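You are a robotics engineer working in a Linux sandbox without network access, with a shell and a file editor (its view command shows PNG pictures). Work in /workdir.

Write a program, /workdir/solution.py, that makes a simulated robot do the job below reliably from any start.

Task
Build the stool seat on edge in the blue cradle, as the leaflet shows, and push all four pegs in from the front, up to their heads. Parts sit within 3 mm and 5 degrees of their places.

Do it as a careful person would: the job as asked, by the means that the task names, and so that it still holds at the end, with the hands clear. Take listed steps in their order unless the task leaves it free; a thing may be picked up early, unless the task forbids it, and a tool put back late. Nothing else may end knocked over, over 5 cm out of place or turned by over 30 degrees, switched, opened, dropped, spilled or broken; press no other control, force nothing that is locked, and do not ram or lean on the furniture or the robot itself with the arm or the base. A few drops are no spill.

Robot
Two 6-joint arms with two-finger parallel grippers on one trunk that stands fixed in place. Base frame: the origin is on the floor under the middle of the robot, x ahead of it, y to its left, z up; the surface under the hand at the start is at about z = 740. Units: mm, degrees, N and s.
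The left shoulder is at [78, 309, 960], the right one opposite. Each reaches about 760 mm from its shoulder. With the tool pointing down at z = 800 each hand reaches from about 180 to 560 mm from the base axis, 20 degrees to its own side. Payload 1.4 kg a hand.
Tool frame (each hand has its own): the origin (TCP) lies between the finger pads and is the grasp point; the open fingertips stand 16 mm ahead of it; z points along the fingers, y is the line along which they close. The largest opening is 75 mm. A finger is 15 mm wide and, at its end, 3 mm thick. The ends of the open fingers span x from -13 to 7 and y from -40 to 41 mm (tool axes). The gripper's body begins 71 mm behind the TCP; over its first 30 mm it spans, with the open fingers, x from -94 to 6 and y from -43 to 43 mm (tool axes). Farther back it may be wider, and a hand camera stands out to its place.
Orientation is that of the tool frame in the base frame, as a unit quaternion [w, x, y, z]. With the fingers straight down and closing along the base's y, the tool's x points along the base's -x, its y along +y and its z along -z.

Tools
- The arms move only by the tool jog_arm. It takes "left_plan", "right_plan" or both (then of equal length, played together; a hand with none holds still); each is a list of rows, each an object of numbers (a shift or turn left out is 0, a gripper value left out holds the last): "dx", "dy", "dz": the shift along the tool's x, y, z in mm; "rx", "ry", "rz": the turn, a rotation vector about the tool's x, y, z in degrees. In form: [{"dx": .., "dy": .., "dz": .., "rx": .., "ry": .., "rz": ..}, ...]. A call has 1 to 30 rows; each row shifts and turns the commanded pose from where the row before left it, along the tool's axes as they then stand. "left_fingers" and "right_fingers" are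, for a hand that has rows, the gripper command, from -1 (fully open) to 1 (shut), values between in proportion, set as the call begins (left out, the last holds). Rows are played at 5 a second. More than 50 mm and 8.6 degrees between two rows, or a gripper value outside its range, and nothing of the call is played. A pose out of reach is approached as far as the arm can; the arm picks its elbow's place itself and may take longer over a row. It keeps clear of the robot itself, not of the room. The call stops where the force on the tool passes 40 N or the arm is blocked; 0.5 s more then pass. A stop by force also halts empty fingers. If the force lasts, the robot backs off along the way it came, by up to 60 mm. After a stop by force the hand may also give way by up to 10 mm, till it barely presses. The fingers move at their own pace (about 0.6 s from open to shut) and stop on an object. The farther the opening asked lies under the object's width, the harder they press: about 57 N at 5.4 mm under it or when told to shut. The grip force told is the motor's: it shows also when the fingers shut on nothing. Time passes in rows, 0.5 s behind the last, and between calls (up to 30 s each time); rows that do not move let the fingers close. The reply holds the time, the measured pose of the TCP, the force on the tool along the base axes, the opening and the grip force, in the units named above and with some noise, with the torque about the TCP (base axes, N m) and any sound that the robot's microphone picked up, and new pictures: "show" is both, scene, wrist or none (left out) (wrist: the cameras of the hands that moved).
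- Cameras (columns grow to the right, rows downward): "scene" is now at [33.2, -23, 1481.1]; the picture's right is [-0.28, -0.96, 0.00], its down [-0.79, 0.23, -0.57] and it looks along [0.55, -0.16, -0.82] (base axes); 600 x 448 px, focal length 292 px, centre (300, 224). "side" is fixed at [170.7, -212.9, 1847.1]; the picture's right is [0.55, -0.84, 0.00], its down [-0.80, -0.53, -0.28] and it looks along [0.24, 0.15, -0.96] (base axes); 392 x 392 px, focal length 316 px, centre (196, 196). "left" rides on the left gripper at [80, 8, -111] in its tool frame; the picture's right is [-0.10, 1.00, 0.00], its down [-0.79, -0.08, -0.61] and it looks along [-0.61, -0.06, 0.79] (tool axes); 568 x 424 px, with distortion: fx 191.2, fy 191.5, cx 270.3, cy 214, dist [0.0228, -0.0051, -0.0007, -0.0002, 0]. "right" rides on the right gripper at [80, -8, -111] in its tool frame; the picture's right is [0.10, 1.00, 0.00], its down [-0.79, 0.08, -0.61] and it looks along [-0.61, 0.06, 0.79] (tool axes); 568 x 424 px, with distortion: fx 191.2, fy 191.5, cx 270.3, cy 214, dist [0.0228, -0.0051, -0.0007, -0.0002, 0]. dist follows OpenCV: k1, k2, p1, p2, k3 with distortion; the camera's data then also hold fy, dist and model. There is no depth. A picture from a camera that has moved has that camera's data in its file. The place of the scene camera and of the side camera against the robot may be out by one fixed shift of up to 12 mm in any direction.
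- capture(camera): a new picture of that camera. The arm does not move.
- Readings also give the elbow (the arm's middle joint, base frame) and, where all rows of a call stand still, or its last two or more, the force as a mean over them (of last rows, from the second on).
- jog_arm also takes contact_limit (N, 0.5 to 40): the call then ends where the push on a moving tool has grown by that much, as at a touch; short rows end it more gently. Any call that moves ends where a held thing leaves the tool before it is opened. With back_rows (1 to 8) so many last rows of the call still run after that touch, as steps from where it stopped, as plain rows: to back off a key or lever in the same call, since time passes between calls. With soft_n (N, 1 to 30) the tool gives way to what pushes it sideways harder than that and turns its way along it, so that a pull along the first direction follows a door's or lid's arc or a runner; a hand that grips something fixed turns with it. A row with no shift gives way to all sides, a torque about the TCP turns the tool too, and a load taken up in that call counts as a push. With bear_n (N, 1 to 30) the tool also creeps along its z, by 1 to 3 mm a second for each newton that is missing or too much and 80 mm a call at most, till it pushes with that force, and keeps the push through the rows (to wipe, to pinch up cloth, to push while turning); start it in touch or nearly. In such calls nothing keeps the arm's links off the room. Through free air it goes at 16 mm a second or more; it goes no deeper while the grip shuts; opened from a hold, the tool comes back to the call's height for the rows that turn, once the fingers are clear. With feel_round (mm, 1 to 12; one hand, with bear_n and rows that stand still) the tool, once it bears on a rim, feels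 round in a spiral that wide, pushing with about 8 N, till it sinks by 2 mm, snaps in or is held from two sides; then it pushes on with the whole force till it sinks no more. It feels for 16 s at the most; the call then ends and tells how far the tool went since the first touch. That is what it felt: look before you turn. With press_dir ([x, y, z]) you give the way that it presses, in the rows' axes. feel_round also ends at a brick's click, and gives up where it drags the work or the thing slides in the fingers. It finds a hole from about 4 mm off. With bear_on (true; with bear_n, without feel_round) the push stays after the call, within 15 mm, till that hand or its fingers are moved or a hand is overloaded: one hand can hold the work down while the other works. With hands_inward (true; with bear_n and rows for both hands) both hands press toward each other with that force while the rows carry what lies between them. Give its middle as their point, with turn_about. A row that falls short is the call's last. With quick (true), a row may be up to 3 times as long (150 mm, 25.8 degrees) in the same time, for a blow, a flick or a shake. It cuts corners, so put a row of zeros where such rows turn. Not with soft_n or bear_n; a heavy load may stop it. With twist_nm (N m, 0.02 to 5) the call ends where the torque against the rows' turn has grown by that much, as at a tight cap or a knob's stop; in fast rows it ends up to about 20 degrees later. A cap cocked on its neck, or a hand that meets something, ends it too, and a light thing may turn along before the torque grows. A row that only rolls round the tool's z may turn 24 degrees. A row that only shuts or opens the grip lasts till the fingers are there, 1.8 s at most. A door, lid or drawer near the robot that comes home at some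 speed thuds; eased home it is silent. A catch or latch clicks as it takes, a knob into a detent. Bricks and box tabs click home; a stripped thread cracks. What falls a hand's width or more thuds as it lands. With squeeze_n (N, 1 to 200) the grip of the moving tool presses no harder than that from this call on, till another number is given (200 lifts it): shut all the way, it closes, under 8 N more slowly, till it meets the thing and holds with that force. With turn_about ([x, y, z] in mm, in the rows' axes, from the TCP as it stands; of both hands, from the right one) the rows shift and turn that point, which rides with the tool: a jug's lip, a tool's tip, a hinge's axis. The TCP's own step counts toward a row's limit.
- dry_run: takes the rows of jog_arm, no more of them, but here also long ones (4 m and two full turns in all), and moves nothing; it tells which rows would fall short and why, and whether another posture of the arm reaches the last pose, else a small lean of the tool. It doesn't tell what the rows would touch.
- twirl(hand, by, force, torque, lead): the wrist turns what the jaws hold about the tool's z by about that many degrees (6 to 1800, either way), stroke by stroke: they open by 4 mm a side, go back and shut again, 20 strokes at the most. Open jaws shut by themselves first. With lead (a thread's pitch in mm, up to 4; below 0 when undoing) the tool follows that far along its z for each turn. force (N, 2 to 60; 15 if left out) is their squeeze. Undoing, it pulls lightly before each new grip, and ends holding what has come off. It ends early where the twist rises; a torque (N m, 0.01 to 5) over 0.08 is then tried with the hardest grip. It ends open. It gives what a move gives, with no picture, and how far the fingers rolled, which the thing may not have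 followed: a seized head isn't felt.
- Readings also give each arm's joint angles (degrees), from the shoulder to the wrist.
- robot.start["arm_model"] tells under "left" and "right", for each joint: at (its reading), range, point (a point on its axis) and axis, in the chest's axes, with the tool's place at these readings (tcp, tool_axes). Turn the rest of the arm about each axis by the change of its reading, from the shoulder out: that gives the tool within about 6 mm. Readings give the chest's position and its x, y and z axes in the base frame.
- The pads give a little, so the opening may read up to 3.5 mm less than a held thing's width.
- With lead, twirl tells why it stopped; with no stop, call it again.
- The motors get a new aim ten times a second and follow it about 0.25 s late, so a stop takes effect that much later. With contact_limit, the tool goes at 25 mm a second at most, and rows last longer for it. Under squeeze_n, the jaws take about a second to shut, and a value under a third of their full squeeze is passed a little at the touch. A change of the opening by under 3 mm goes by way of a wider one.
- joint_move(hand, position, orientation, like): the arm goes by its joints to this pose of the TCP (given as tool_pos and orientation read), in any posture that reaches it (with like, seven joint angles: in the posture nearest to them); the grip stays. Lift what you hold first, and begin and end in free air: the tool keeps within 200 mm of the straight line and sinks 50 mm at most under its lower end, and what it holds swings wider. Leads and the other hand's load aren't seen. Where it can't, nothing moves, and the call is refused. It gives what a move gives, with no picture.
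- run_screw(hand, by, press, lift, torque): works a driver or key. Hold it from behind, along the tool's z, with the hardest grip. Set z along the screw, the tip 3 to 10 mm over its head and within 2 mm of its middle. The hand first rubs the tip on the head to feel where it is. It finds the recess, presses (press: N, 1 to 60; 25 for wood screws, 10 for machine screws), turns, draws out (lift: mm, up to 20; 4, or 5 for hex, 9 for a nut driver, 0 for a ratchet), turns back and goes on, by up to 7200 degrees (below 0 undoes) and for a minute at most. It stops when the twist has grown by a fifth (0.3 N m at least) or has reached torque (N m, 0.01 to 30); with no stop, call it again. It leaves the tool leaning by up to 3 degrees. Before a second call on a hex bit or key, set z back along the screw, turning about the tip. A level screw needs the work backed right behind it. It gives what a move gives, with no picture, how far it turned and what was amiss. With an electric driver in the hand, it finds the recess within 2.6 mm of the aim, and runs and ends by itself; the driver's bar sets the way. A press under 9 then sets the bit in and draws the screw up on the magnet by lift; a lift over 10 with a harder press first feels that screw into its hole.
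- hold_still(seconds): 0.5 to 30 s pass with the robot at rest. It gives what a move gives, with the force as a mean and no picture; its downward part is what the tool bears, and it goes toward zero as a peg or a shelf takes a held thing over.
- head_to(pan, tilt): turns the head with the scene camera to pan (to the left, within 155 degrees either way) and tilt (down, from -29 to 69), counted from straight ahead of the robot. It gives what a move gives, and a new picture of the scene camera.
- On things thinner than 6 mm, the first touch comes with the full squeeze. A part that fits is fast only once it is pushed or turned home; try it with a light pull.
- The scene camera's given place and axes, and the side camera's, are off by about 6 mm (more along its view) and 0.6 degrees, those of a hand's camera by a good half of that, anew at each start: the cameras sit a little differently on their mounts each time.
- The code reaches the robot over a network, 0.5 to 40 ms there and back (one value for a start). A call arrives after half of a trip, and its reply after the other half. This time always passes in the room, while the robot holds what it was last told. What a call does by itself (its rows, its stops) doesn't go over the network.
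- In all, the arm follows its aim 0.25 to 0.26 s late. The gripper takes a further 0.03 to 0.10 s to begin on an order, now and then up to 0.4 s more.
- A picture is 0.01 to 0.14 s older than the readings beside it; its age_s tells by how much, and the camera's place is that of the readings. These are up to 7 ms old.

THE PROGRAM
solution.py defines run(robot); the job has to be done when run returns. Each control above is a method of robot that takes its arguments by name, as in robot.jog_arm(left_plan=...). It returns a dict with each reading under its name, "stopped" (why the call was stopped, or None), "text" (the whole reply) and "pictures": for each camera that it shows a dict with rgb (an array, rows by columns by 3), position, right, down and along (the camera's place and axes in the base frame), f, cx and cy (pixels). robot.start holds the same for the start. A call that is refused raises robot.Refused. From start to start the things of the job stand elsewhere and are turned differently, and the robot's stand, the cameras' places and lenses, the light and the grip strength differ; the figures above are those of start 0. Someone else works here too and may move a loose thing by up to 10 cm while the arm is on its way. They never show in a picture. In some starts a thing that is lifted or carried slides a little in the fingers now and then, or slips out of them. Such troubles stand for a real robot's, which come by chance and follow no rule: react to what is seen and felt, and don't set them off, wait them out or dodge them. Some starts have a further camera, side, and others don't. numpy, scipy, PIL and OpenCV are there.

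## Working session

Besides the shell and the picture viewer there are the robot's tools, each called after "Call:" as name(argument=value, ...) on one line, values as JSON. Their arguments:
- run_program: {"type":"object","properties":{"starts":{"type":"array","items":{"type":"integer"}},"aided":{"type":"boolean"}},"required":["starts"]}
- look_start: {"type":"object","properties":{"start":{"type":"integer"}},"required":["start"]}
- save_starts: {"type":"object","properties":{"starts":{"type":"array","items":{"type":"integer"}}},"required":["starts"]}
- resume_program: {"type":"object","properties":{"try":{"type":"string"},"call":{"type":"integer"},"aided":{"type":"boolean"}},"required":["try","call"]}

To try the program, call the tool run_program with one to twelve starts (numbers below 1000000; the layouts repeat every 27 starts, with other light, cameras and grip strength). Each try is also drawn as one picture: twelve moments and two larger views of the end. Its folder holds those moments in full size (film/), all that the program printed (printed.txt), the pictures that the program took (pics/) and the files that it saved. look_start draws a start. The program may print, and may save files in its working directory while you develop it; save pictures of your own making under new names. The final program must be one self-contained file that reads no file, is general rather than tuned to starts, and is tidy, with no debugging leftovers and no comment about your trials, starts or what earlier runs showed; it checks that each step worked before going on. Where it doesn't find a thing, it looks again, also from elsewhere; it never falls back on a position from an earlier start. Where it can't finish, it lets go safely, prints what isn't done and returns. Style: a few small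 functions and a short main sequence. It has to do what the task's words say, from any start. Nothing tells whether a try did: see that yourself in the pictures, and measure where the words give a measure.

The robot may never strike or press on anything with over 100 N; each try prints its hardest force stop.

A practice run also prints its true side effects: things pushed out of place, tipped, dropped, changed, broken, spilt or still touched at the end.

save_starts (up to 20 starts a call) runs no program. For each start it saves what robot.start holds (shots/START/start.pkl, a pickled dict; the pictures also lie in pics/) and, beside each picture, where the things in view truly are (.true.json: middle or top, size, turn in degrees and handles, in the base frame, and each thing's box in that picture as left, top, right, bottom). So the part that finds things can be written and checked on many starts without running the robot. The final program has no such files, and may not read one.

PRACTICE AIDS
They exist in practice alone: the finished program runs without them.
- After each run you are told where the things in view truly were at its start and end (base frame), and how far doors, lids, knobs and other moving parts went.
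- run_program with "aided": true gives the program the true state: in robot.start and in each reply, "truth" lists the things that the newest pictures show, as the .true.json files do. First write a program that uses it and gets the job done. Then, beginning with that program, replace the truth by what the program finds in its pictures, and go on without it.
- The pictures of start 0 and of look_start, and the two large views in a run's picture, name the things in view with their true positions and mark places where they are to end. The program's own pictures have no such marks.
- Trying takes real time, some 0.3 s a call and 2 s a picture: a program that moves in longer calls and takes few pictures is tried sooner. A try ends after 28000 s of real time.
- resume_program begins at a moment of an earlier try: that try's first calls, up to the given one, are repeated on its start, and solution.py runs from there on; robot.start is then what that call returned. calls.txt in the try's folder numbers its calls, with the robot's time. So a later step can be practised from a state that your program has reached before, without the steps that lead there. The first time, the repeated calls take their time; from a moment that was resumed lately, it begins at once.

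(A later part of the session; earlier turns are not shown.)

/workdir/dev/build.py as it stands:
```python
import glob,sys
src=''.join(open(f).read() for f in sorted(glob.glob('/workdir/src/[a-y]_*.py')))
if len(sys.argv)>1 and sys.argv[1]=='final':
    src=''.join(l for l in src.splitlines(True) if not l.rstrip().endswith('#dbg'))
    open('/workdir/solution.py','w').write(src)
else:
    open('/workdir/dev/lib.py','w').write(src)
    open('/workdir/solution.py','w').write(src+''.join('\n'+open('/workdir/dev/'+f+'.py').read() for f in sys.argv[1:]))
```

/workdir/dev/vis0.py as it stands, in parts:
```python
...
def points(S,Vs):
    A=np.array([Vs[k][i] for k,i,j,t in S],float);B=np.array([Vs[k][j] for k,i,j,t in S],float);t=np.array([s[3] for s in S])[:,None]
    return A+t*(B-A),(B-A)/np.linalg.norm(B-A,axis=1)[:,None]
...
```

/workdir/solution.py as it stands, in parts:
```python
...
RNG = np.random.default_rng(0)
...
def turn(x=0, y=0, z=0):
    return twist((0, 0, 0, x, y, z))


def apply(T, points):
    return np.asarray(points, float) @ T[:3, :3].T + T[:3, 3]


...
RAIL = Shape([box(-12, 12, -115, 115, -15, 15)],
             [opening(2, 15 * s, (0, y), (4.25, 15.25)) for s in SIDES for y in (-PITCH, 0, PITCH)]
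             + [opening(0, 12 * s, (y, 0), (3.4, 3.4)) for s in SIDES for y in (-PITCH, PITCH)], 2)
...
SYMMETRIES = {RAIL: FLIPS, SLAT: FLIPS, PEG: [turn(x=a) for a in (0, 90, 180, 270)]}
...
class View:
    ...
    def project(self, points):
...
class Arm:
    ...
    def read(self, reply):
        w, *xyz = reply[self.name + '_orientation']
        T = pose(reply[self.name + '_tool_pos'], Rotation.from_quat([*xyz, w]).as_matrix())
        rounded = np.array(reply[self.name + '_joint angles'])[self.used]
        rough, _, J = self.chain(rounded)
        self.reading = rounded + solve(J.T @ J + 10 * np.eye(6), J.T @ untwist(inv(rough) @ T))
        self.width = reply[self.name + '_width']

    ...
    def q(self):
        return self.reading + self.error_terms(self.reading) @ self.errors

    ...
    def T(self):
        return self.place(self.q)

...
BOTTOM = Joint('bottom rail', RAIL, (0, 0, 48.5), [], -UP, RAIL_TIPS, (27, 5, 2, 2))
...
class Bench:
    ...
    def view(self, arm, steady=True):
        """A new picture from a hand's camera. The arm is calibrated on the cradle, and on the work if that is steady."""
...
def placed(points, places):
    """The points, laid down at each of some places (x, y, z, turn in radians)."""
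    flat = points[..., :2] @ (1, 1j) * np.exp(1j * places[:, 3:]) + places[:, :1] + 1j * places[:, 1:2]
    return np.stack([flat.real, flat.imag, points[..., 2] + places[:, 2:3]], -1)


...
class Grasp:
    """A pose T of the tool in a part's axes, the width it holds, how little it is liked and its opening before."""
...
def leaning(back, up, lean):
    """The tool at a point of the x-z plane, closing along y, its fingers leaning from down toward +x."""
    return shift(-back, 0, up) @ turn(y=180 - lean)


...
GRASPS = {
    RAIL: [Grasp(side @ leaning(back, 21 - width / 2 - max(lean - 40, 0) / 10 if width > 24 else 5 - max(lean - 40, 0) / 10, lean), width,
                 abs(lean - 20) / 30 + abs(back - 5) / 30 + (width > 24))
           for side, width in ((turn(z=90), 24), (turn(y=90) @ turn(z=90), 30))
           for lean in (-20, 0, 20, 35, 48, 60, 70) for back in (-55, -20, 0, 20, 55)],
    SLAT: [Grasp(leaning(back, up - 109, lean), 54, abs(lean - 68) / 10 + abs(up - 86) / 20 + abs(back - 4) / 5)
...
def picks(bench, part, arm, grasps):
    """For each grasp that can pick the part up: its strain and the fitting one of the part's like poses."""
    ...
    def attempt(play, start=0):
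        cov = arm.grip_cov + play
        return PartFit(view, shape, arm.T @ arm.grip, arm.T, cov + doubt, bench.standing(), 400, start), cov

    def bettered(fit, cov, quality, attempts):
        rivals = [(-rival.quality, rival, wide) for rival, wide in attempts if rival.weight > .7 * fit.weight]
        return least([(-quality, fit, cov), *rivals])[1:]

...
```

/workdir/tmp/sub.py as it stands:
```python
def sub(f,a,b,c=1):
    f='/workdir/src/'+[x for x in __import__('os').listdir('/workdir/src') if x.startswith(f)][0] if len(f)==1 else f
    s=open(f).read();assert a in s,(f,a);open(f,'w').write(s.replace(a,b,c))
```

```bash
cd /workdir; PYTHONPATH=tmp python3 - <<'E'
from sub import sub
sub('i',"""        if togo < joint.enough or missed or stuck:
""","""        tilted = joint is BOTTOM and abs((arm.T @ arm.grip)[2, 1]) > .05  # one end stands on a stop
        if togo < joint.enough or missed or stuck or tilted:
""")
E
python3 dev/build.py final; wc solution.py; awk 'length>125{print FILENAME":"FNR": "length": "$0}' solution.py; python3 -m pyflakes solution.py 2>&1 | head; python3 - <<'E'
import ast,re,collections
s=open('/workdir/solution.py').read();t=ast.parse(s)
names=set()
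for n in ast.walk(t):
    if isinstance(n,(ast.FunctionDef,ast.ClassDef)): names.add(n.name)
    if isinstance(n,ast.Name) and isinstance(n.ctx,ast.Store): names.add(n.id)
    if isinstance(n,ast.Attribute) and isinstance(n.ctx,ast.Store): names.add(n.attr)
    if isinstance(n,ast.arg): names.add(n.arg)
print([n for n in names if len(re.findall(r'\b'+n+r'\b',s))<2])
print(sorted(((n.end_lineno-n.lineno+1,n.name) for n in ast.walk(t) if isinstance(n,ast.FunctionDef)),reverse=True)[:12])
E
grep -n "print(\|open(\|dbg\|log(" solution.py
```

```text
 1708 11815 86320 solution.py
solution.py:105: 126:         return (low + high) / 2 + (high - low) * np.array(list(itertools.product((-.3, .3), (-.4, -.15, .15, .4), (-.3, .3))))
solution.py:487: 133:         return min(*reading - self.limits[:, 0] - 2.5, *self.limits[:, 1] - reading - 2.5, q[1] + 25, 2 * q[2] - 34, radius / 4 - 25)
solution.py:920: 128:         a, b, inner = (view.project(placed(p, places)) for p in (points[some], (points + steps)[some], apply(rest, shape.core)))
solution.py:978: 126:     bench.sockets = [socket for socket in bench.sockets if all(norm((part.T - socket.T)[:3, 3]) > 25 for part in bench.loose)]
solution.py:1019: 138:     RAIL: [Grasp(side @ leaning(back, 21 - width / 2 - max(lean - 40, 0) / 10 if width > 24 else 5 - max(lean - 40, 0) / 10, lean), width,
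solution.py:1029: 126:     + [Grasp(turn(z=90 * s) @ leaning(lean / 3.5, 12, lean), 45, 7, 62) for s in SIDES for lean in (0, 20, 40)]  # by its ends
solution.py:1096: 127:                           for S in SYMMETRIES[joint.shape] for T in [end @ S @ grasp.T] if T[2, 2] < -.03) for grasp in grasps}
solution.py:1315: 127:         fit, cov = bettered(fit, cov, max(.72, fit.quality + .09), [attempt(far, start) for start in RNG.normal(size=(16, 6))])
solution.py:1408: 134:     found = {(arm, part): picks(bench, part, arm, GRASPS[shape]) for arm in bench.arms for part in bench.loose if part.shape is shape}
python3.13: No module named pyflakes
['SAG', 'BACKLASH']
[(32, 'lay_down'), (29, 'detour'), (25, 'track_load'), (25, 'push_in'), (25, 'fetch'), (24, 'press_home'), (23, 'insert'), (22, 'close_on'), (22, 'candidates'), (21, 'vantage'), (21, 'play'), (21, 'nearest_edges')]
220:        return np.log(cv2.GaussianBlur(self.image, (0, 0), 1) + .002) @ [[1, 0, 0], [-1, 1, 1], [0, -1, 0]]
1683:            print(f"{joint.name if joint else 'last check'}: {why}")
1700:    print(f'Not done: {left}.' if left else 'The seat is built and all four pegs are home.')
```

```bash
cd /workdir; PYTHONPATH=tmp python3 - <<'E'
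from sub import sub
sub('b',"""        return (low + high) / 2 + (high - low) * np.array(list(itertools.product((-.3, .3), (-.4, -.15, .15, .4), (-.3, .3))))
""","""        shares = np.array(list(itertools.product((-.3, .3), (-.4, -.15, .15, .4), (-.3, .3))))
        return (low + high) / 2 + (high - low) * shares
""")
sub('d',"""        return min(*reading - self.limits[:, 0] - 2.5, *self.limits[:, 1] - reading - 2.5, q[1] + 25, 2 * q[2] - 34, radius / 4 - 25)
""","""        ends = min(*reading - self.limits[:, 0], *self.limits[:, 1] - reading) - 2.5
        return min(ends, q[1] + 25, 2 * q[2] - 34, radius / 4 - 25)
""")
sub('f',"""        a, b, inner = (view.project(placed(p, places)) for p in (points[some], (points + steps)[some], apply(rest, shape.core)))
""","""        a, b, inner = (view.project(placed(p, places))
                       for p in (points[some], (points + steps)[some], apply(rest, shape.core)))
""")
sub('f',"""    bench.sockets = [socket for socket in bench.sockets if all(norm((part.T - socket.T)[:3, 3]) > 25 for part in bench.loose)]
""","""    bench.sockets = [socket for socket in bench.sockets  # the emptied ones stay known
                     if all(norm((part.T - socket.T)[:3, 3]) > 25 for part in bench.loose)]
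""")
sub('g',"""    RAIL: [Grasp(side @ leaning(back, 21 - width / 2 - max(lean - 40, 0) / 10 if width > 24 else 5 - max(lean - 40, 0) / 10, lean), width,
                 abs(lean - 20) / 30 + abs(back - 5) / 30 + (width > 24))
           for side, width in ((turn(z=90), 24), (turn(y=90) @ turn(z=90), 30))
""","""    RAIL: [Grasp(side @ leaning(back, up - max(lean - 40, 0) / 10, lean), width,
                 abs(lean - 20) / 30 + abs(back - 5) / 30 + (width > 24))
           for side, width, up in ((turn(z=90), 24, 5), (turn(y=90) @ turn(z=90), 30, 6))
""")
sub('g',"""    + [Grasp(turn(z=90 * s) @ leaning(lean / 3.5, 12, lean), 45, 7, 62) for s in SIDES for lean in (0, 20, 40)]  # by its ends
""","""    + [Grasp(turn(z=90 * s) @ leaning(lean / 3.5, 12, lean), 45, 7, 62)  # by its ends
       for s in SIDES for lean in (0, 20, 40)]
""")
sub('g',"""                          for S in SYMMETRIES[joint.shape] for T in [end @ S @ grasp.T] if T[2, 2] < -.03) for grasp in grasps}
""","""                          for S in SYMMETRIES[joint.shape] for T in [end @ S @ grasp.T] if T[2, 2] < -.03)
             for grasp in grasps}
""")
sub('h',"""        fit, cov = bettered(fit, cov, max(.72, fit.quality + .09), [attempt(far, start) for start in RNG.normal(size=(16, 6))])
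""","""        attempts = [attempt(far, start) for start in RNG.normal(size=(16, 6))]
        fit, cov = bettered(fit, cov, max(.72, fit.quality + .09), attempts)
""")
sub('h',"""    found = {(arm, part): picks(bench, part, arm, GRASPS[shape]) for arm in bench.arms for part in bench.loose if part.shape is shape}
""","""    found = {(arm, part): picks(bench, part, arm, GRASPS[shape])
             for arm in bench.arms for part in bench.loose if part.shape is shape}
""")
E
python3 dev/build.py final; awk 'length>125{print FILENAME":"FNR": "length": "$0}' solution.py; python3 - <<'E'
import importlib.util,numpy as np,sys
def load(n,src):
    m=type(sys)(n);exec(compile(src,n,'exec'),m.__dict__);return m
import glob
a=load('a',open('/workdir/solution.py').read())
b=load('b',''.join(l for f in sorted(glob.glob('/workdir/src_v12/[a-y]_*.py')) for l in open(f) if not l.rstrip().endswith('#dbg')))
for s in('RAIL','SLAT','PEG'):
    A,B=a.GRASPS[getattr(a,s)],b.GRASPS[getattr(b,s)];print(s,len(A),all(np.allclose(x.T,y.T) and (x.width,x.cost,x.gape)==(y.width,y.cost,y.gape) for x,y in zip(A,B)),np.allclose(getattr(a,s).core,getattr(b,s).core))
E
python3 dev/build.py dbg; cp -r src src_v13
```

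```text
RAIL 70 True True
SLAT 15 True True
PEG 37 True True
```

Call:
run_program(starts=[262,263,264,265,266,267,268,269,270,271,272,273], aided=false)

```text
start 262: the program ran to its end; ended at 1012 s after 393 calls; force stops 0; side effects: none; picture: runs/066_start262/film.png
truly, at the start (base frame, mm): seat slat middle [383.0, 252.0, 859.0], turned -84.0 degrees; seat slat middle [463.0, 260.0, 859.0], turned -84.0 degrees; seat slat middle [542.0, 268.0, 859.0], turned -84.0 degrees; mortised rail middle [375.0, -211.0, 763.0], turned 73.0 degrees; square peg middle [424.0, 146.0, 756.0], turned -84.0 degrees; square peg middle [442.0, -274.0, 756.0], turned -96.0 degrees; mortised rail middle [451.0, -494.0, 760.0], turned -37.0 degrees; square peg middle [524.0, 156.0, 756.0], turned -84.0 degrees; square peg middle [542.0, -283.0, 756.0], turned -96.0 degrees; seat cradle middle [507.0, -70.0, 770.0], turned -90.0 degrees; parts board middle [467.0, 215.0, 759.0], turned -84.0 degrees; parts board middle [485.0, -343.0, 744.0], turned -96.0 degrees
truly, at the end (base frame, mm): seat slat middle [508.0, 2.0, 884.0], turned -90.0 degrees; seat slat middle [508.0, -70.0, 884.0], turned -90.0 degrees; seat slat middle [508.0, -142.0, 884.0], turned -89.0 degrees; mortised rail middle [508.0, -70.0, 979.0], turned 90.0 degrees; square peg middle [496.0, -142.0, 979.0], turned -90.0 degrees; square peg middle [496.0, -142.0, 789.0], turned -90.0 degrees; mortised rail middle [508.0, -70.0, 789.0], turned 90.0 degrees; square peg middle [496.0, 2.0, 979.0], turned -90.0 degrees; square peg middle [496.0, 2.0, 789.0], turned -90.0 degrees; parts board middle [485.0, -343.0, 744.0], turned -96.0 degrees; parts board middle [467.0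, 215.0, 759.0], turned -84.0 degrees
survey 3 p0.46 p0.46 p0.62 p0.66 r0.73 r0.89 s0.43 s0.52 s0.62
br 0.3; ls -0.7; ms 0.2; rs -0.2; tr -0.0; lptr 4.8; lptr 0.2; rptr 6.2; rptr -0.1; lpbr 7.9; lpbr 0.5; rpbr 4.6; rpbr 0.4; review 0.7 1.3 0.7 0.5; The seat is built and all four pegs are home.

start 263: the program ran to its end; ended at 1029 s after 406 calls; force stops 0; side effects: none; picture: runs/066_start263/film.png
truly, at the start (base frame, mm): seat slat middle [427.0, 336.0, 859.0], turned -99.0 degrees; seat slat middle [507.0, 324.0, 859.0], turned -99.0 degrees; seat slat middle [586.0, 312.0, 859.0], turned -99.0 degrees; mortised rail middle [383.0, -270.0, 764.0], turned 93.0 degrees; square peg middle [441.0, 223.0, 756.0], turned -99.0 degrees; square peg middle [462.0, -230.0, 756.0], turned -89.0 degrees; mortised rail middle [480.0, -461.0, 755.0], turned 26.0 degrees; square peg middle [540.0, 208.0, 756.0], turned -99.0 degrees; square peg middle [562.0, -228.0, 756.0], turned -89.0 degrees; parts board middle [500.0, 280.0, 759.0], turned -99.0 degrees; parts board middle [513.0, -294.0, 744.0], turned -89.0 degrees
truly, at the end (base frame, mm): seat slat middle [508.0, 52.0, 884.0], turned -90.0 degrees; seat slat middle [508.0, -20.0, 884.0], turned -90.0 degrees; seat slat middle [508.0, -92.0, 884.0], turned -90.0 degrees; mortised rail middle [508.0, -20.0, 979.0], turned 90.0 degrees; square peg middle [496.0, -92.0, 789.0], turned -90.0 degrees; square peg middle [496.0, -92.0, 979.0], turned -90.0 degrees; mortised rail middle [508.0, -20.0, 789.0], turned 90.0 degrees; square peg middle [496.0, 52.0, 789.0], turned -90.0 degrees; square peg middle [496.0, 52.0, 979.0], turned -90.0 degrees; parts board middle [499.0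, 280.0, 759.0], turned -99.0 degrees; parts board middle [513.0, -294.0, 744.0], turned -89.0 degrees
survey 3 p0.44 p0.50 p0.55 p0.71 r0.63 r0.80 s0.55 s0.55 s0.62
br 0.4; ls 1.0; ms 1.2; rs -0.5; tr 0.3; lptr 3.6; lptr -0.1; rptr 7.7; rptr -0.5; lpbr 5.3; lpbr 0.7; rpbr 3.6; rpbr 0.5; review 0.4 0.1 -0.0 0.6; The seat is built and all four pegs are home.

start 264: the program ran to its end; ended at 1063 s after 411 calls; force stops 0; side effects: none; picture: runs/066_start264/film.png
truly, at the start (base frame, mm): seat slat middle [388.0, 399.0, 859.0], turned -81.0 degrees; seat slat middle [468.0, 411.0, 859.0], turned -81.0 degrees; seat slat middle [547.0, 423.0, 859.0], turned -81.0 degrees; mortised rail middle [521.0, -254.0, 764.0], turned -16.0 degrees; square peg middle [435.0, 295.0, 756.0], turned -81.0 degrees; square peg middle [492.0, -173.0, 756.0], turned -106.0 degrees; mortised rail middle [451.0, -302.0, 764.0], turned -21.0 degrees; square peg middle [534.0, 310.0, 756.0], turned -81.0 degrees; square peg middle [588.0, -200.0, 756.0], turned -106.0 degrees; parts board middle [474.0, 367.0, 759.0], turned -81.0 degrees; seat cradle middle [507.0, 80.0, 770.0], turned -90.0 degrees; parts board middle [522.0, -249.0, 744.0], turned -106.0 degrees
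truly, at the end (base frame, mm): seat slat middle [508.0, 152.0, 884.0], turned -90.0 degrees; seat slat middle [508.0, 80.0, 884.0], turned -90.0 degrees; seat slat middle [508.0, 8.0, 884.0], turned -90.0 degrees; mortised rail middle [508.0, 80.0, 789.0], turned 90.0 degrees; square peg middle [496.0, 8.0, 789.0], turned -90.0 degrees; square peg middle [496.0, 152.0, 789.0], turned -90.0 degrees; mortised rail middle [508.0, 80.0, 979.0], turned 90.0 degrees; square peg middle [496.0, 152.0, 979.0], turned -90.0 degrees; square peg middle [496.0, 9.0, 979.0], turned -90.0 degrees; parts board middle [474.0, 367.0, 759.0], turned -81.0 degrees
survey 3 p0.49 p0.56 p0.58 p0.67 r0.76 r0.78 s0.49 s0.52 s0.58
br 0.1; ls 0.2; ms -0.9; rs 2.4; tr -1.1; lptr 3.7; lptr 0.8; rptr 6.0; rptr 0.5; lpbr 6.4; lpbr 0.1; rpbr 5.1; rpbr 0.7; review 0.7 -0.4 0.3 1.0; The seat is built and all four pegs are home.

start 265: the program ran to its end; ended at 1004 s after 395 calls; force stops 0; side effects: none; picture: runs/066_start265/film.png
truly, at the start (base frame, mm): seat slat middle [466.0, 386.0, 859.0], turned -93.0 degrees; seat slat middle [546.0, 382.0, 859.0], turned -93.0 degrees; seat slat middle [625.0, 378.0, 859.0], turned -93.0 degrees; mortised rail middle [620.0, -229.0, 764.0], turned -173.0 degrees; square peg middle [490.0, 275.0, 756.0], turned -93.0 degrees; square peg middle [452.0, -209.0, 756.0], turned -83.0 degrees; mortised rail middle [563.0, -350.0, 764.0], turned 7.0 degrees; square peg middle [590.0, 270.0, 756.0], turned -93.0 degrees; square peg middle [551.0, -197.0, 756.0], turned -83.0 degrees; parts board middle [543.0, 337.0, 759.0], turned -93.0 degrees; parts board middle [509.0, -268.0, 744.0], turned -83.0 degrees; seat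 cradle middle [507.0, 30.0, 770.0], turned -90.0 degrees
truly, at the end (base frame, mm): seat slat middle [508.0, 101.0, 884.0], turned -90.0 degrees; seat slat middle [508.0, 29.0, 884.0], turned -90.0 degrees; seat slat middle [508.0, -43.0, 884.0], turned -90.0 degrees; mortised rail middle [508.0, 29.0, 789.0], turned -90.0 degrees; square peg middle [496.0, 101.0, 979.0], turned -90.0 degrees; square peg middle [496.0, -43.0, 789.0], turned -90.0 degrees; mortised rail middle [508.0, 29.0, 979.0], turned 90.0 degrees; square peg middle [496.0, 101.0, 789.0], turned -90.0 degrees; square peg middle [496.0, -43.0, 979.0], turned -90.0 degrees; parts board middle [542.0, 337.0, 759.0], turned -93.0 degrees; parts board middle [509.0, -268.0, 744.0], turned -83.0 degrees
survey 3 p0.51 p0.52 p0.60 p0.63 r0.59 r0.74 s0.50 s0.60 s0.62
br -0.2; ls 0.3; ms -0.1; rs 0.0; tr -0.3; lptr 7.9; lptr 0.7; rptr 6.9; rptr 0.6; lpbr 4.7; lpbr 1.3; rpbr 4.8; rpbr 0.9; review 0.5 -0.0 0.4 -0.7; The seat is built and all four pegs are home.

start 266: the program ran to its end; ended at 1062 s after 421 calls; force stops 0; side effects: none; picture: runs/066_start266/film.png
truly, at the start (base frame, mm): seat slat middle [435.0, 323.0, 859.0], turned -79.0 degrees; seat slat middle [514.0, 338.0, 859.0], turned -79.0 degrees; seat slat middle [592.0, 354.0, 859.0], turned -79.0 degrees; mortised rail middle [509.0, -339.0, 764.0], turned -11.0 degrees; square peg middle [487.0, 221.0, 756.0], turned -79.0 degrees; square peg middle [474.0, -261.0, 756.0], turned -101.0 degrees; mortised rail middle [433.0, -385.0, 764.0], turned -18.0 degrees; square peg middle [585.0, 240.0, 756.0], turned -79.0 degrees; square peg middle [572.0, -281.0, 756.0], turned -101.0 degrees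; parts board middle [510.0, -335.0, 744.0], turned -101.0 degrees; parts board middle [523.0, 294.0, 759.0], turned -79.0 degrees
truly, at the end (base frame, mm): seat slat middle [508.0, 52.0, 884.0], turned -90.0 degrees; seat slat middle [508.0, -20.0, 884.0], turned -90.0 degrees; seat slat middle [508.0, -92.0, 884.0], turned -90.0 degrees; mortised rail middle [508.0, -20.0, 979.0], turned 90.0 degrees; square peg middle [496.0, 52.0, 979.0], turned -90.0 degrees; square peg middle [496.0, -92.0, 789.0], turned -91.0 degrees; mortised rail middle [508.0, -20.0, 789.0], turned 90.0 degrees; square peg middle [496.0, 52.0, 789.0], turned -90.0 degrees; square peg middle [496.0, -93.0, 979.0], turned -90.0 degrees; parts board middle [510.0, -335.0, 744.0], turned -101.0 degrees; parts board middle [522.0, 294.0, 759.0], turned -79.0 degrees
survey 3 p0.41 p0.45 p0.58 p0.60 r0.77 r0.82 s0.56 s0.57 s0.68
br 0.6; ls 2.5; ms -0.1; rs -0.7; tr -0.9; lptr 3.6; lptr 0.4; right peg of the top rail: the part is not where it was
survey 3 p0.38 p0.55 p0.66
rptr 7.2; rptr -0.2; lpbr 4.2; lpbr 1.3; rpbr 5.2; rpbr 0.9; review 0.4 0.1 1.2 0.9; The seat is built and all four pegs are home.

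start 267: the program ran to its end; ended at 980 s after 383 calls; force stops 0; side effects: none; picture: runs/066_start267/film.png
truly, at the start (base frame, mm): seat slat middle [401.0, 310.0, 859.0], turned -76.0 degrees; seat slat middle [478.0, 330.0, 859.0], turned -76.0 degrees; seat slat middle [556.0, 350.0, 859.0], turned -76.0 degrees; mortised rail middle [482.0, -342.0, 764.0], turned -3.0 degrees; square peg middle [458.0, 211.0, 756.0], turned -76.0 degrees; square peg middle [436.0, -270.0, 756.0], turned -93.0 degrees; mortised rail middle [466.0, -437.0, 764.0], turned 161.0 degrees; square peg middle [554.0, 236.0, 756.0], turned -76.0 degrees; square peg middle [536.0, -275.0, 756.0], turned -93.0 degrees; parts board middle [482.0, -337.0, 744.0], turned -93.0 degrees; parts board middle [489.0, 287.0, 759.0], turned -76.0 degrees
truly, at the end (base frame, mm): seat slat middle [508.0, 51.0, 884.0], turned -90.0 degrees; seat slat middle [508.0, -21.0, 884.0], turned -90.0 degrees; seat slat middle [508.0, -93.0, 884.0], turned -90.0 degrees; mortised rail middle [508.0, -21.0, 789.0], turned 90.0 degrees; square peg middle [496.0, 52.0, 789.0], turned -90.0 degrees; square peg middle [496.0, -93.0, 789.0], turned -90.0 degrees; mortised rail middle [508.0, -21.0, 979.0], turned -90.0 degrees; square peg middle [496.0, 51.0, 979.0], turned -90.0 degrees; square peg middle [496.0, -93.0, 979.0], turned -90.0 degrees; parts board middle [482.0, -337.0, 744.0], turned -93.0 degrees; parts board middle [489.0, 286.0, 759.0], turned -75.0 degrees
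survey 3 p0.34 p0.45 p0.49 p0.57 r0.66 r0.78 s0.36 s0.48 s0.49
br -0.3; ls -0.0; ms 1.8; rs 0.5; tr -0.8; lptr 3.6; lptr 0.3; rptr 7.4; rptr -0.4; lpbr 3.6; lpbr 0.8; rpbr 5.2; rpbr 1.2; review 1.5 1.5 0.1 0.0; The seat is built and all four pegs are home.

start 268: the program ran to its end; ended at 1089 s after 395 calls; force stops 0; side effects: none; picture: runs/066_start268/film.png
truly, at the start (base frame, mm): seat slat middle [413.0, 306.0, 859.0], turned -81.0 degrees; seat slat middle [492.0, 318.0, 859.0], turned -81.0 degrees; seat slat middle [571.0, 330.0, 859.0], turned -81.0 degrees; mortised rail middle [485.0, -324.0, 764.0], turned 2.0 degrees; square peg middle [460.0, 202.0, 756.0], turned -81.0 degrees; square peg middle [434.0, -256.0, 756.0], turned -88.0 degrees; mortised rail middle [438.0, -435.0, 763.0], turned 149.0 degrees; square peg middle [559.0, 217.0, 756.0], turned -81.0 degrees; square peg middle [534.0, -253.0, 756.0], turned -88.0 degrees; seat cradle middle [507.0, -20.0, 770.0], turned -90.0 degrees; parts board middle [499.0, 274.0, 759.0], turned -81.0 degrees; parts board middle [485.0, -319.0, 744.0], turned -88.0 degrees
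truly, at the end (base frame, mm): seat slat middle [508.0, 52.0, 884.0], turned -90.0 degrees; seat slat middle [508.0, -20.0, 884.0], turned -90.0 degrees; seat slat middle [508.0, -92.0, 884.0], turned -90.0 degrees; mortised rail middle [508.0, -20.0, 789.0], turned 90.0 degrees; square peg middle [496.0, 52.0, 789.0], turned -90.0 degrees; square peg middle [496.0, -92.0, 789.0], turned -90.0 degrees; mortised rail middle [508.0, -19.0, 979.0], turned -90.0 degrees; square peg middle [496.0, 53.0, 979.0], turned -90.0 degrees; square peg middle [496.0, -91.0, 979.0], turned -91.0 degrees; parts board middle [485.0, -319.0, 744.0], turned -88.0 degrees; parts board middle [498.0, 273.0, 759.0], turned -81.0 degrees
survey 3 p0.34 p0.39 p0.46 p0.50 r0.48 r0.66 s0.34 s0.44 s0.60
bottom rail: the part is not where it was
survey 4 p0.41 p0.52 p0.54 p0.72 r0.56 r0.59 s0.39 s0.45 s0.60
br 0.5; ls 2.0; ms 1.3; rs 0.1; tr -0.1; lptr 3.6; lptr 0.5; rptr 7.0; rptr -1.2; lpbr 6.1; lpbr 0.4; rpbr 7.4; rpbr 0.4; review 0.4 0.4 -0.2 -0.8; The seat is built and all four pegs are home.

start 269: the program ran to its end; ended at 1488 s after 539 calls; force stops 0; side effects: none; picture: runs/066_start269/film.png
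truly, at the start (base frame, mm): seat slat middle [396.0, 414.0, 859.0], turned -89.0 degrees; seat slat middle [476.0, 416.0, 859.0], turned -89.0 degrees; seat slat middle [555.0, 418.0, 859.0], turned -89.0 degrees; mortised rail middle [507.0, -200.0, 764.0], turned 0.0 degrees; square peg middle [428.0, 305.0, 756.0], turned -89.0 degrees; square peg middle [457.0, -130.0, 756.0], turned -90.0 degrees; mortised rail middle [560.0, -391.0, 755.0], turned 169.0 degrees; square peg middle [528.0, 307.0, 756.0], turned -89.0 degrees; square peg middle [557.0, -130.0, 756.0], turned -90.0 degrees; parts board middle [476.0, 371.0, 759.0], turned -89.0 degrees; seat cradle middle [507.0, 80.0, 770.0], turned -90.0 degrees; parts board middle [507.0, -195.0, 744.0], turned -90.0 degrees
truly, at the end (base frame, mm): seat slat middle [508.0, 152.0, 884.0], turned -90.0 degrees; seat slat middle [507.0, 80.0, 884.0], turned -90.0 degrees; seat slat middle [507.0, 8.0, 884.0], turned -90.0 degrees; mortised rail middle [508.0, 80.0, 979.0], turned 90.0 degrees; square peg middle [496.0, 152.0, 789.0], turned -90.0 degrees; square peg middle [428.0, -71.0, 750.0], turned 24.0 degrees; mortised rail middle [507.0, 80.0, 789.0], turned -90.0 degrees; square peg middle [496.0, 152.0, 979.0], turned -90.0 degrees; square peg middle [496.0, 8.0, 979.0], turned -90.0 degrees; parts board middle [475.0, 371.0, 759.0], turned -89.0 degrees
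survey 3 p0.50 p0.56 p0.67 p0.70 r0.63 r0.69 s0.48 s0.60 s0.73
bottom rail: the right arm stopped: stopped in row 11 (right hand): the held thing left the tool; the commanded pose is now the measured one
survey 3 p0.43 p0.51 p0.54 p0.66 r0.62 r0.65 s0.51 s0.55 s0.72
br -0.1; ls 1.9; ms -0.4; rs 1.3; tr 0.4; lptr 6.2; lptr 0.2; rptr 4.7; rptr 0.1; lpbr 4.9; lpbr 0.4; right peg of the bottom rail: the part is not where it was
survey 5 p0.49
right peg of the bottom rail: the part is not where it was
survey 5 p0.35
right peg of the bottom rail: the part is not where it was
survey 5 p0.50
right peg of the bottom rail: the part is not where it was
survey 5 p0.40
right peg of the bottom rail: the part is not where it was
survey 5 p0.43
right peg of the bottom rail: the part is not where it was
survey 5 p0.36
right peg of the bottom rail: the part is not where it was
survey 5 p0.50
right peg of the bottom rail: the part is not where it was
survey 5 p0.40
right peg of the bottom rail: the part is not where it was
Not done: right peg of the bottom rail.

start 270: the program ran to its end; ended at 1027 s after 403 calls; force stops 0; side effects: none; picture: runs/066_start270/film.png
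truly, at the start (base frame, mm): seat slat middle [456.0, 206.0, 859.0], turned -95.0 degrees; seat slat middle [535.0, 198.0, 859.0], turned -95.0 degrees; seat slat middle [615.0, 191.0, 859.0], turned -95.0 degrees; mortised rail middle [489.0, -402.0, 764.0], turned 7.0 degrees; square peg middle [476.0, 93.0, 756.0], turned -95.0 degrees; square peg middle [431.0, -338.0, 756.0], turned -83.0 degrees; mortised rail middle [477.0, -496.0, 764.0], turned 17.0 degrees; square peg middle [575.0, 84.0, 756.0], turned -95.0 degrees; square peg middle [531.0, -327.0, 756.0], turned -83.0 degrees; parts board middle [488.0, -397.0, 744.0], turned -83.0 degrees; parts board middle [531.0, 153.0, 759.0], turned -95.0 degrees
truly, at the end (base frame, mm): seat slat middle [508.0, -48.0, 884.0], turned -90.0 degrees; seat slat middle [508.0, -120.0, 884.0], turned -90.0 degrees; seat slat middle [508.0, -192.0, 884.0], turned -90.0 degrees; mortised rail middle [508.0, -120.0, 789.0], turned 90.0 degrees; square peg middle [496.0, -191.0, 979.0], turned -90.0 degrees; square peg middle [496.0, -192.0, 789.0], turned -90.0 degrees; mortised rail middle [508.0, -120.0, 979.0], turned 90.0 degrees; square peg middle [496.0, -48.0, 789.0], turned -90.0 degrees; square peg middle [496.0, -47.0, 979.0], turned -90.0 degrees; parts board middle [488.0, -397.0, 744.0], turned -83.0 degrees
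survey 4 p0.35 p0.45 p0.48 p0.66 r0.61 r0.71 s0.41 s0.50 s0.65
br -0.1; ls 0.5; ms 0.2; rs 1.6; tr 1.3; lptr 4.3; lptr -0.1; rptr 7.5; rptr -0.3; lpbr 5.0; lpbr 0.4; rpbr 6.0; rpbr 0.6; review 1.7 1.2 0.4 0.6; The seat is built and all four pegs are home.

start 271: the program ran to its end; ended at 1050 s after 414 calls; force stops 0; side effects: none; picture: runs/066_start271/film.png
truly, at the start (base frame, mm): seat slat middle [431.0, 316.0, 859.0], turned -83.0 degrees; seat slat middle [511.0, 326.0, 859.0], turned -83.0 degrees; seat slat middle [590.0, 335.0, 859.0], turned -83.0 degrees; mortised rail middle [481.0, -316.0, 764.0], turned -13.0 degrees; square peg middle [474.0, 211.0, 756.0], turned -83.0 degrees; square peg middle [448.0, -237.0, 756.0], turned -103.0 degrees; mortised rail middle [514.0, -384.0, 764.0], turned -22.0 degrees; square peg middle [573.0, 222.0, 756.0], turned -83.0 degrees; square peg middle [546.0, -258.0, 756.0], turned -103.0 degrees; seat cradle middle [507.0, -20.0, 770.0], turned -90.0 degrees; parts board middle [482.0, -311.0, 744.0], turned -103.0 degrees; parts board middle [516.0, 281.0, 759.0], turned -83.0 degrees
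truly, at the end (base frame, mm): seat slat middle [508.0, 51.0, 884.0], turned -90.0 degrees; seat slat middle [508.0, -21.0, 884.0], turned -90.0 degrees; seat slat middle [508.0, -93.0, 884.0], turned -90.0 degrees; mortised rail middle [508.0, -21.0, 979.0], turned 90.0 degrees; square peg middle [496.0, 52.0, 789.0], turned -90.0 degrees; square peg middle [496.0, -93.0, 789.0], turned -90.0 degrees; mortised rail middle [508.0, -21.0, 789.0], turned 90.0 degrees; square peg middle [496.0, 51.0, 979.0], turned -90.0 degrees; square peg middle [496.0, -93.0, 979.0], turned -90.0 degrees; parts board middle [482.0, -311.0, 744.0], turned -103.0 degrees; parts board middle [515.0, 281.0, 759.0], turned -83.0 degrees
survey 3 p0.36 p0.39 p0.45 p0.60 r0.70 r0.72 s0.42 s0.51 s0.55
br -0.3; ls 0.5; ms 1.6; rs 2.1; tr -0.1; lptr 6.4; lptr 0.3; rptr 6.5; rptr 0.4; lpbr 5.6; lpbr 0.6; rpbr 4.7; rpbr 1.5; review 1.2 1.3 -0.0 0.8; The seat is built and all four pegs are home.

start 272: the program ran to its end; ended at 1004 s after 397 calls; force stops 0; side effects: none; picture: runs/066_start272/film.png
truly, at the start (base frame, mm): seat slat middle [420.0, 247.0, 859.0], turned -91.0 degrees; seat slat middle [500.0, 246.0, 859.0], turned -91.0 degrees; seat slat middle [580.0, 245.0, 859.0], turned -91.0 degrees; mortised rail middle [367.0, -116.0, 755.0], turned 103.0 degrees; square peg middle [449.0, 136.0, 756.0], turned -91.0 degrees; square peg middle [472.0, -328.0, 756.0], turned -87.0 degrees; mortised rail middle [469.0, -506.0, 762.0], turned -168.0 degrees; square peg middle [549.0, 135.0, 756.0], turned -91.0 degrees; square peg middle [572.0, -324.0, 756.0], turned -87.0 degrees; parts board middle [524.0, -391.0, 744.0], turned -87.0 degrees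; parts board middle [500.0, 201.0, 759.0], turned -91.0 degrees
truly, at the end (base frame, mm): seat slat middle [509.0, -49.0, 884.0], turned -90.0 degrees; seat slat middle [508.0, -121.0, 884.0], turned -90.0 degrees; seat slat middle [508.0, -193.0, 884.0], turned -90.0 degrees; mortised rail middle [508.0, -121.0, 789.0], turned 90.0 degrees; square peg middle [497.0, -49.0, 979.0], turned -90.0 degrees; square peg middle [496.0, -193.0, 789.0], turned -90.0 degrees; mortised rail middle [508.0, -121.0, 979.0], turned -90.0 degrees; square peg middle [497.0, -49.0, 789.0], turned -90.0 degrees; square peg middle [496.0, -193.0, 979.0], turned -89.0 degrees; parts board middle [524.0, -392.0, 744.0], turned -87.0 degrees; parts board middle [499.0, 201.0, 759.0], turned -91.0 degrees
survey 3 p0.37 p0.42 p0.45 p0.68 r0.44 r0.77 s0.53 s0.57 s0.64
br -0.6; ls 0.2; ms 0.5; rs -0.2; tr -0.8; lptr 3.8; lptr -0.2; rptr 7.2; rptr 0.4; lpbr 5.9; lpbr 0.7; rpbr 7.7; rpbr 0.8; review 0.4 1.4 0.3 0.7; The seat is built and all four pegs are home.

start 273: the program ran to its end; ended at 1717 s after 654 calls; force stops 0; side effects: none; picture: runs/066_start273/film.png
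truly, at the start (base frame, mm): seat slat middle [512.0, -15.0, 859.0], turned -135.0 degrees; seat slat middle [569.0, -72.0, 859.0], turned -135.0 degrees; seat slat middle [625.0, -128.0, 859.0], turned -135.0 degrees; mortised rail middle [116.0, -720.0, 755.0], turned -52.0 degrees; square peg middle [456.0, -114.0, 756.0], turned -135.0 degrees; square peg middle [199.0, -451.0, 756.0], turned -133.0 degrees; mortised rail middle [355.0, -548.0, 764.0], turned -120.0 degrees; square peg middle [527.0, -185.0, 756.0], turned -135.0 degrees; square peg middle [272.0, -518.0, 756.0], turned -133.0 degrees; seat cradle middle [380.0, -337.0, 770.0], turned -135.0 degrees; parts board middle [191.0, -532.0, 744.0], turned -133.0 degrees; seat leaflet middle [585.0, -542.0, 873.0], turned -135.0 degrees
truly, at the end (base frame, mm): seat slat middle [430.0, -287.0, 884.0], turned -135.0 degrees; seat slat middle [379.0, -338.0, 884.0], turned -135.0 degrees; seat slat middle [328.0, -389.0, 884.0], turned -135.0 degrees; mortised rail middle [379.0, -338.0, 789.0], turned 45.0 degrees; square peg middle [320.0, -381.0, 979.0], turned -135.0 degrees; square peg middle [320.0, -380.0, 789.0], turned 46.0 degrees; mortised rail middle [379.0, -338.0, 979.0], turned 45.0 degrees; square peg middle [422.0, -279.0, 979.0], turned -135.0 degrees; square peg middle [422.0, -278.0, 789.0], turned -135.0 degrees; parts board middle [191.0, -532.0, 744.0], turned -133.0 degrees; seat cradle middle [380.0, -338.0, 770.0], turned -135.0 degrees; seat leaflet middle [585.0, -542.0, 873.0], turned -135.0 degrees
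survey 3 p0.37 p0.44 p0.59 p0.62 r0.51 r0.59 s0.47 s0.53 s0.61
br 0.6; ls 0.2; ms -0.1; rs 0.5; tr 0.3; lptr 3.6; lptr -0.4; rptr 10.6; rptr 0.2; lpbr 6.5; lpbr -0.0; right peg of the bottom rail: the left hand does not reach far enough
survey 3 p0.75
right peg of the bottom rail: the part could not be got into a fitting grasp
survey 5 p0.64
rpbr 3.6; rpbr 0.4; review 9.1 -0.1 0.5 0.2; last check: a peg has come loose
lptr 0.6; review 0.1 0.1 0.3 0.4; The seat is built and all four pegs are home.
```

```bash
cd /workdir; f(){ grep -vE "^  call|^     [lr] e=|^  File|^    [a-z(\^~ ]*$|near q|^    [a-z(]" | cut -c1-150; }; awk '/^## right peg of the bottom rail/{p=1} p' runs/066_start269/fits.txt | f | head -90
```

```text
## right peg of the bottom rail None
SNAP call 388
pick 3.7 right [426.99 -58.7  755.35] [-20.5   0.   12.    0.  135.    0. ]
164 fixed q0.58 w803 [ 2.6 -1.6  1.2 -0.5  0.   0.2]
164 fixed q0.58 w801 [ 2.7 -1.6  1.2 -0.5  0.   0.1]
164 part q0.53 w33 [  3.4   1.   -1.4  -0.1   0.1 -13.5]
sight True 0.24 [430.42 -57.68 753.95] [1.62 1.95 3.04 1.06 1.06 1.15]
165 fixed q0.63 w454 [-0.3 -0.2  0.7  0.2 -0.1 -0.2]
165 part q0.41 w32 [-1.4  1.7 -3.7  0.1  0.1 -0.2]
sight False 0.15 [430.42 -57.68 753.95] [1.62 1.95 3.04 1.06 1.06 1.15]
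!! Traceback (most recent call last):
<run_path>.Setback: the part is not where it was

## right peg of the bottom rail None
SNAP call 395
cradle [np.float64(0.75), np.float64(0.34), np.float64(0.35), np.float64(0.75), np.float64(0.75)]
166 fixed q0.58 w331 [-2.6 -0.5 -0.9 -0.2 -0.1 -0.1]
167 fixed q0.68 w793 [-1.8 -0.6 -1.6  0.5  0.2 -0.3]
168 fixed q0.72 w537 [-2.7 -0.9 -0.2  0.5 -0.2  0.3]
169 fixed q0.76 w472 [-0.4 -0.2 -0.1 -0.2  0.1  0.1]
pick 4.0 right [427.41 -57.74 753.02] [-20.5   0.   12.5   0.  142.    0. ]
170 fixed q0.60 w860 [-0.1  0.5  1.  -0.3 -0.2 -0.2]
170 part q0.34 w33 [-1.6 -0.3 -0.5 -0.1  0.  -3.8]
sight False 0.11 [427.41 -57.74 753.02] [5.3  5.3  3.42 1.06 1.05 6.53]
!! Traceback (most recent call last):
<run_path>.Setback: the part is not where it was

## right peg of the bottom rail None
SNAP call 413
cradle [np.float64(0.76), np.float64(0.29), np.float64(0.35), np.float64(0.76), np.float64(0.76)]
171 fixed q0.75 w719 [-1.   1.   2.3 -0.2  0.3  0.2]
172 fixed q0.74 w859 [ 0.1 -1.5  0.1  0.1  0.2  0.1]
173 fixed q0.72 w503 [-0.5 -0.3  0.3  0.3 -0.   0. ]
174 fixed q0.76 w411 [-0.4  0.7  0.4 -0.2  0.  -0.1]
pick 1.1 right [431.05 -54.64 756.  ] [-20.5   0.   12.    0.  135.    0. ]
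175 fixed q0.63 w535 [-0.4 -0.2  1.  -0.  -0.1 -0.3]
175 part q0.48 w38 [ 0.8 -1.1  3.1 -0.6 -0.1 -4.4]
sight False 0.39 [431.05 -54.64 756.  ] [7.35 7.35 4.65 0.94 0.94 9.15]
!! Traceback (most recent call last):
<run_path>.Setback: the part is not where it was

## right peg of the bottom rail None
SNAP call 430
cradle [np.float64(0.76), np.float64(0.31), np.float64(0.3), np.float64(0.75), np.float64(0.75)]
176 fixed q0.71 w1034 [-0.9  0.4  0.8 -0.3  0.1  0. ]
177 fixed q0.66 w666 [-0.5 -0.9 -0.5  0.2 -0.4 -0.1]
178 fixed q0.72 w443 [-0.5 -0.5  0.1  0.3 -0.2  0.1]
179 fixed q0.73 w412 [-0.3  0.2  1.1 -0.5 -0.1  0.3]
pick 3.5 right [426.29 -58.33 754.75] [-20.5   0.   12.5   0.  142.    0. ]
180 fixed q0.60 w885 [-0.2  0.8 -0.2 -0.2 -0.   0.1]
180 part q0.35 w36 [ 2.4 -0.7 -0.3 -0.1 -0.1 -0.4]
sight False 0.19 [426.29 -58.33 754.75] [5.35 5.3  3.79 1.06 1.06 6.52]
!! Traceback (most recent call last):
<run_path>.Setback: the part is not where it was

## right peg of the bottom rail None
SNAP call 447
cradle [np.float64(0.75), np.float64(0.35), np.float64(0.4), np.float64(0.76), np.float64(0.75)]
181 fixed q0.61 w512 [-2.1 -1.2 -0.5 -0.2  0.2  0.1]
182 fixed q0.76 w682 [ 1.1 -0.1  0.   0.1  0.3 -0. ]
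183 fixed q0.67 w640 [ 0.6 -1.7  0.1  0.   0.1 -0.1]
184 fixed q0.77 w557 [-1.   1.5 -0.  -0.4 -0.   0.1]
pick 3.4 right [427.15 -57.77 754.35] [-20.5   0.   12.5   0.  142.    0. ]
185 fixed q0.60 w794 [-0.7  0.3  0.  -0.1  0.1 -0.1]
185 part q0.32 w34 [-0.6  1.4  1.2 -0.1 -0.   0.1]
sight False 0.13 [427.15 -57.77 754.35] [5.36 5.21 3.92 1.07 1.07 6.53]
!! Traceback (most recent call last):
<run_path>.Setback: the part is not where it was

## right peg of the bottom rail None
SNAP call 465
cradle [np.float64(0.75), np.float64(0.37), np.float64(0.33), np.float64(0.75), np.float64(0.75)]
186 fixed q0.68 w396 [-0.3  0.   0.9 -0.4 -0.   0. ]
187 fixed q0.74 w812 [ 0.2 -0.4  0.1  0.3  0.  -0.1]
188 fixed q0.70 w1154 [ 0.5 -0.2 -0.4 -0.2 -0.1 -0.2]
189 fixed q0.78 w429 [-0.6 -0.1  0.6 -0.2 -0.1  0.3]
pick 3.7 right [426.79 -58.46 753.83] [-20.5   0.   12.5   0.  142.    0. ]
190 fixed q0.60 w813 [-0.1  0.1 -0.3 -0.1  0.1 -0. ]
190 fixed q0.60 w815 [-0.1  0.1 -0.4 -0.1  0.1 -0. ]
190 part q0.33 w32 [-1.7  5.  -0.4 -0.2 -0.  -2.4]
sight False 0.11 [426.79 -58.46 753.83] [5.18 5.78 3.67 0.99 0.99 6.61]
!! Traceback (most recent call last):
<run_path>.Setback: the part is not where it was

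## right peg of the bottom rail None
SNAP call 483
cradle [np.float64(0.71), np.float64(0.4), np.float64(0.32), np.float64(0.75), np.float64(0.75)]
191 fixed q0.73 w524 [ 0.3  0.5 -0.8 -0.1 -0.2  0. ]
192 fixed q0.71 w695 [ 1.3 -0.3 -0.9  0.3  0.  -0.1]
193 fixed q0.73 w520 [ 0.3 -0.5  0.7  0.1 -0.1  0. ]
```

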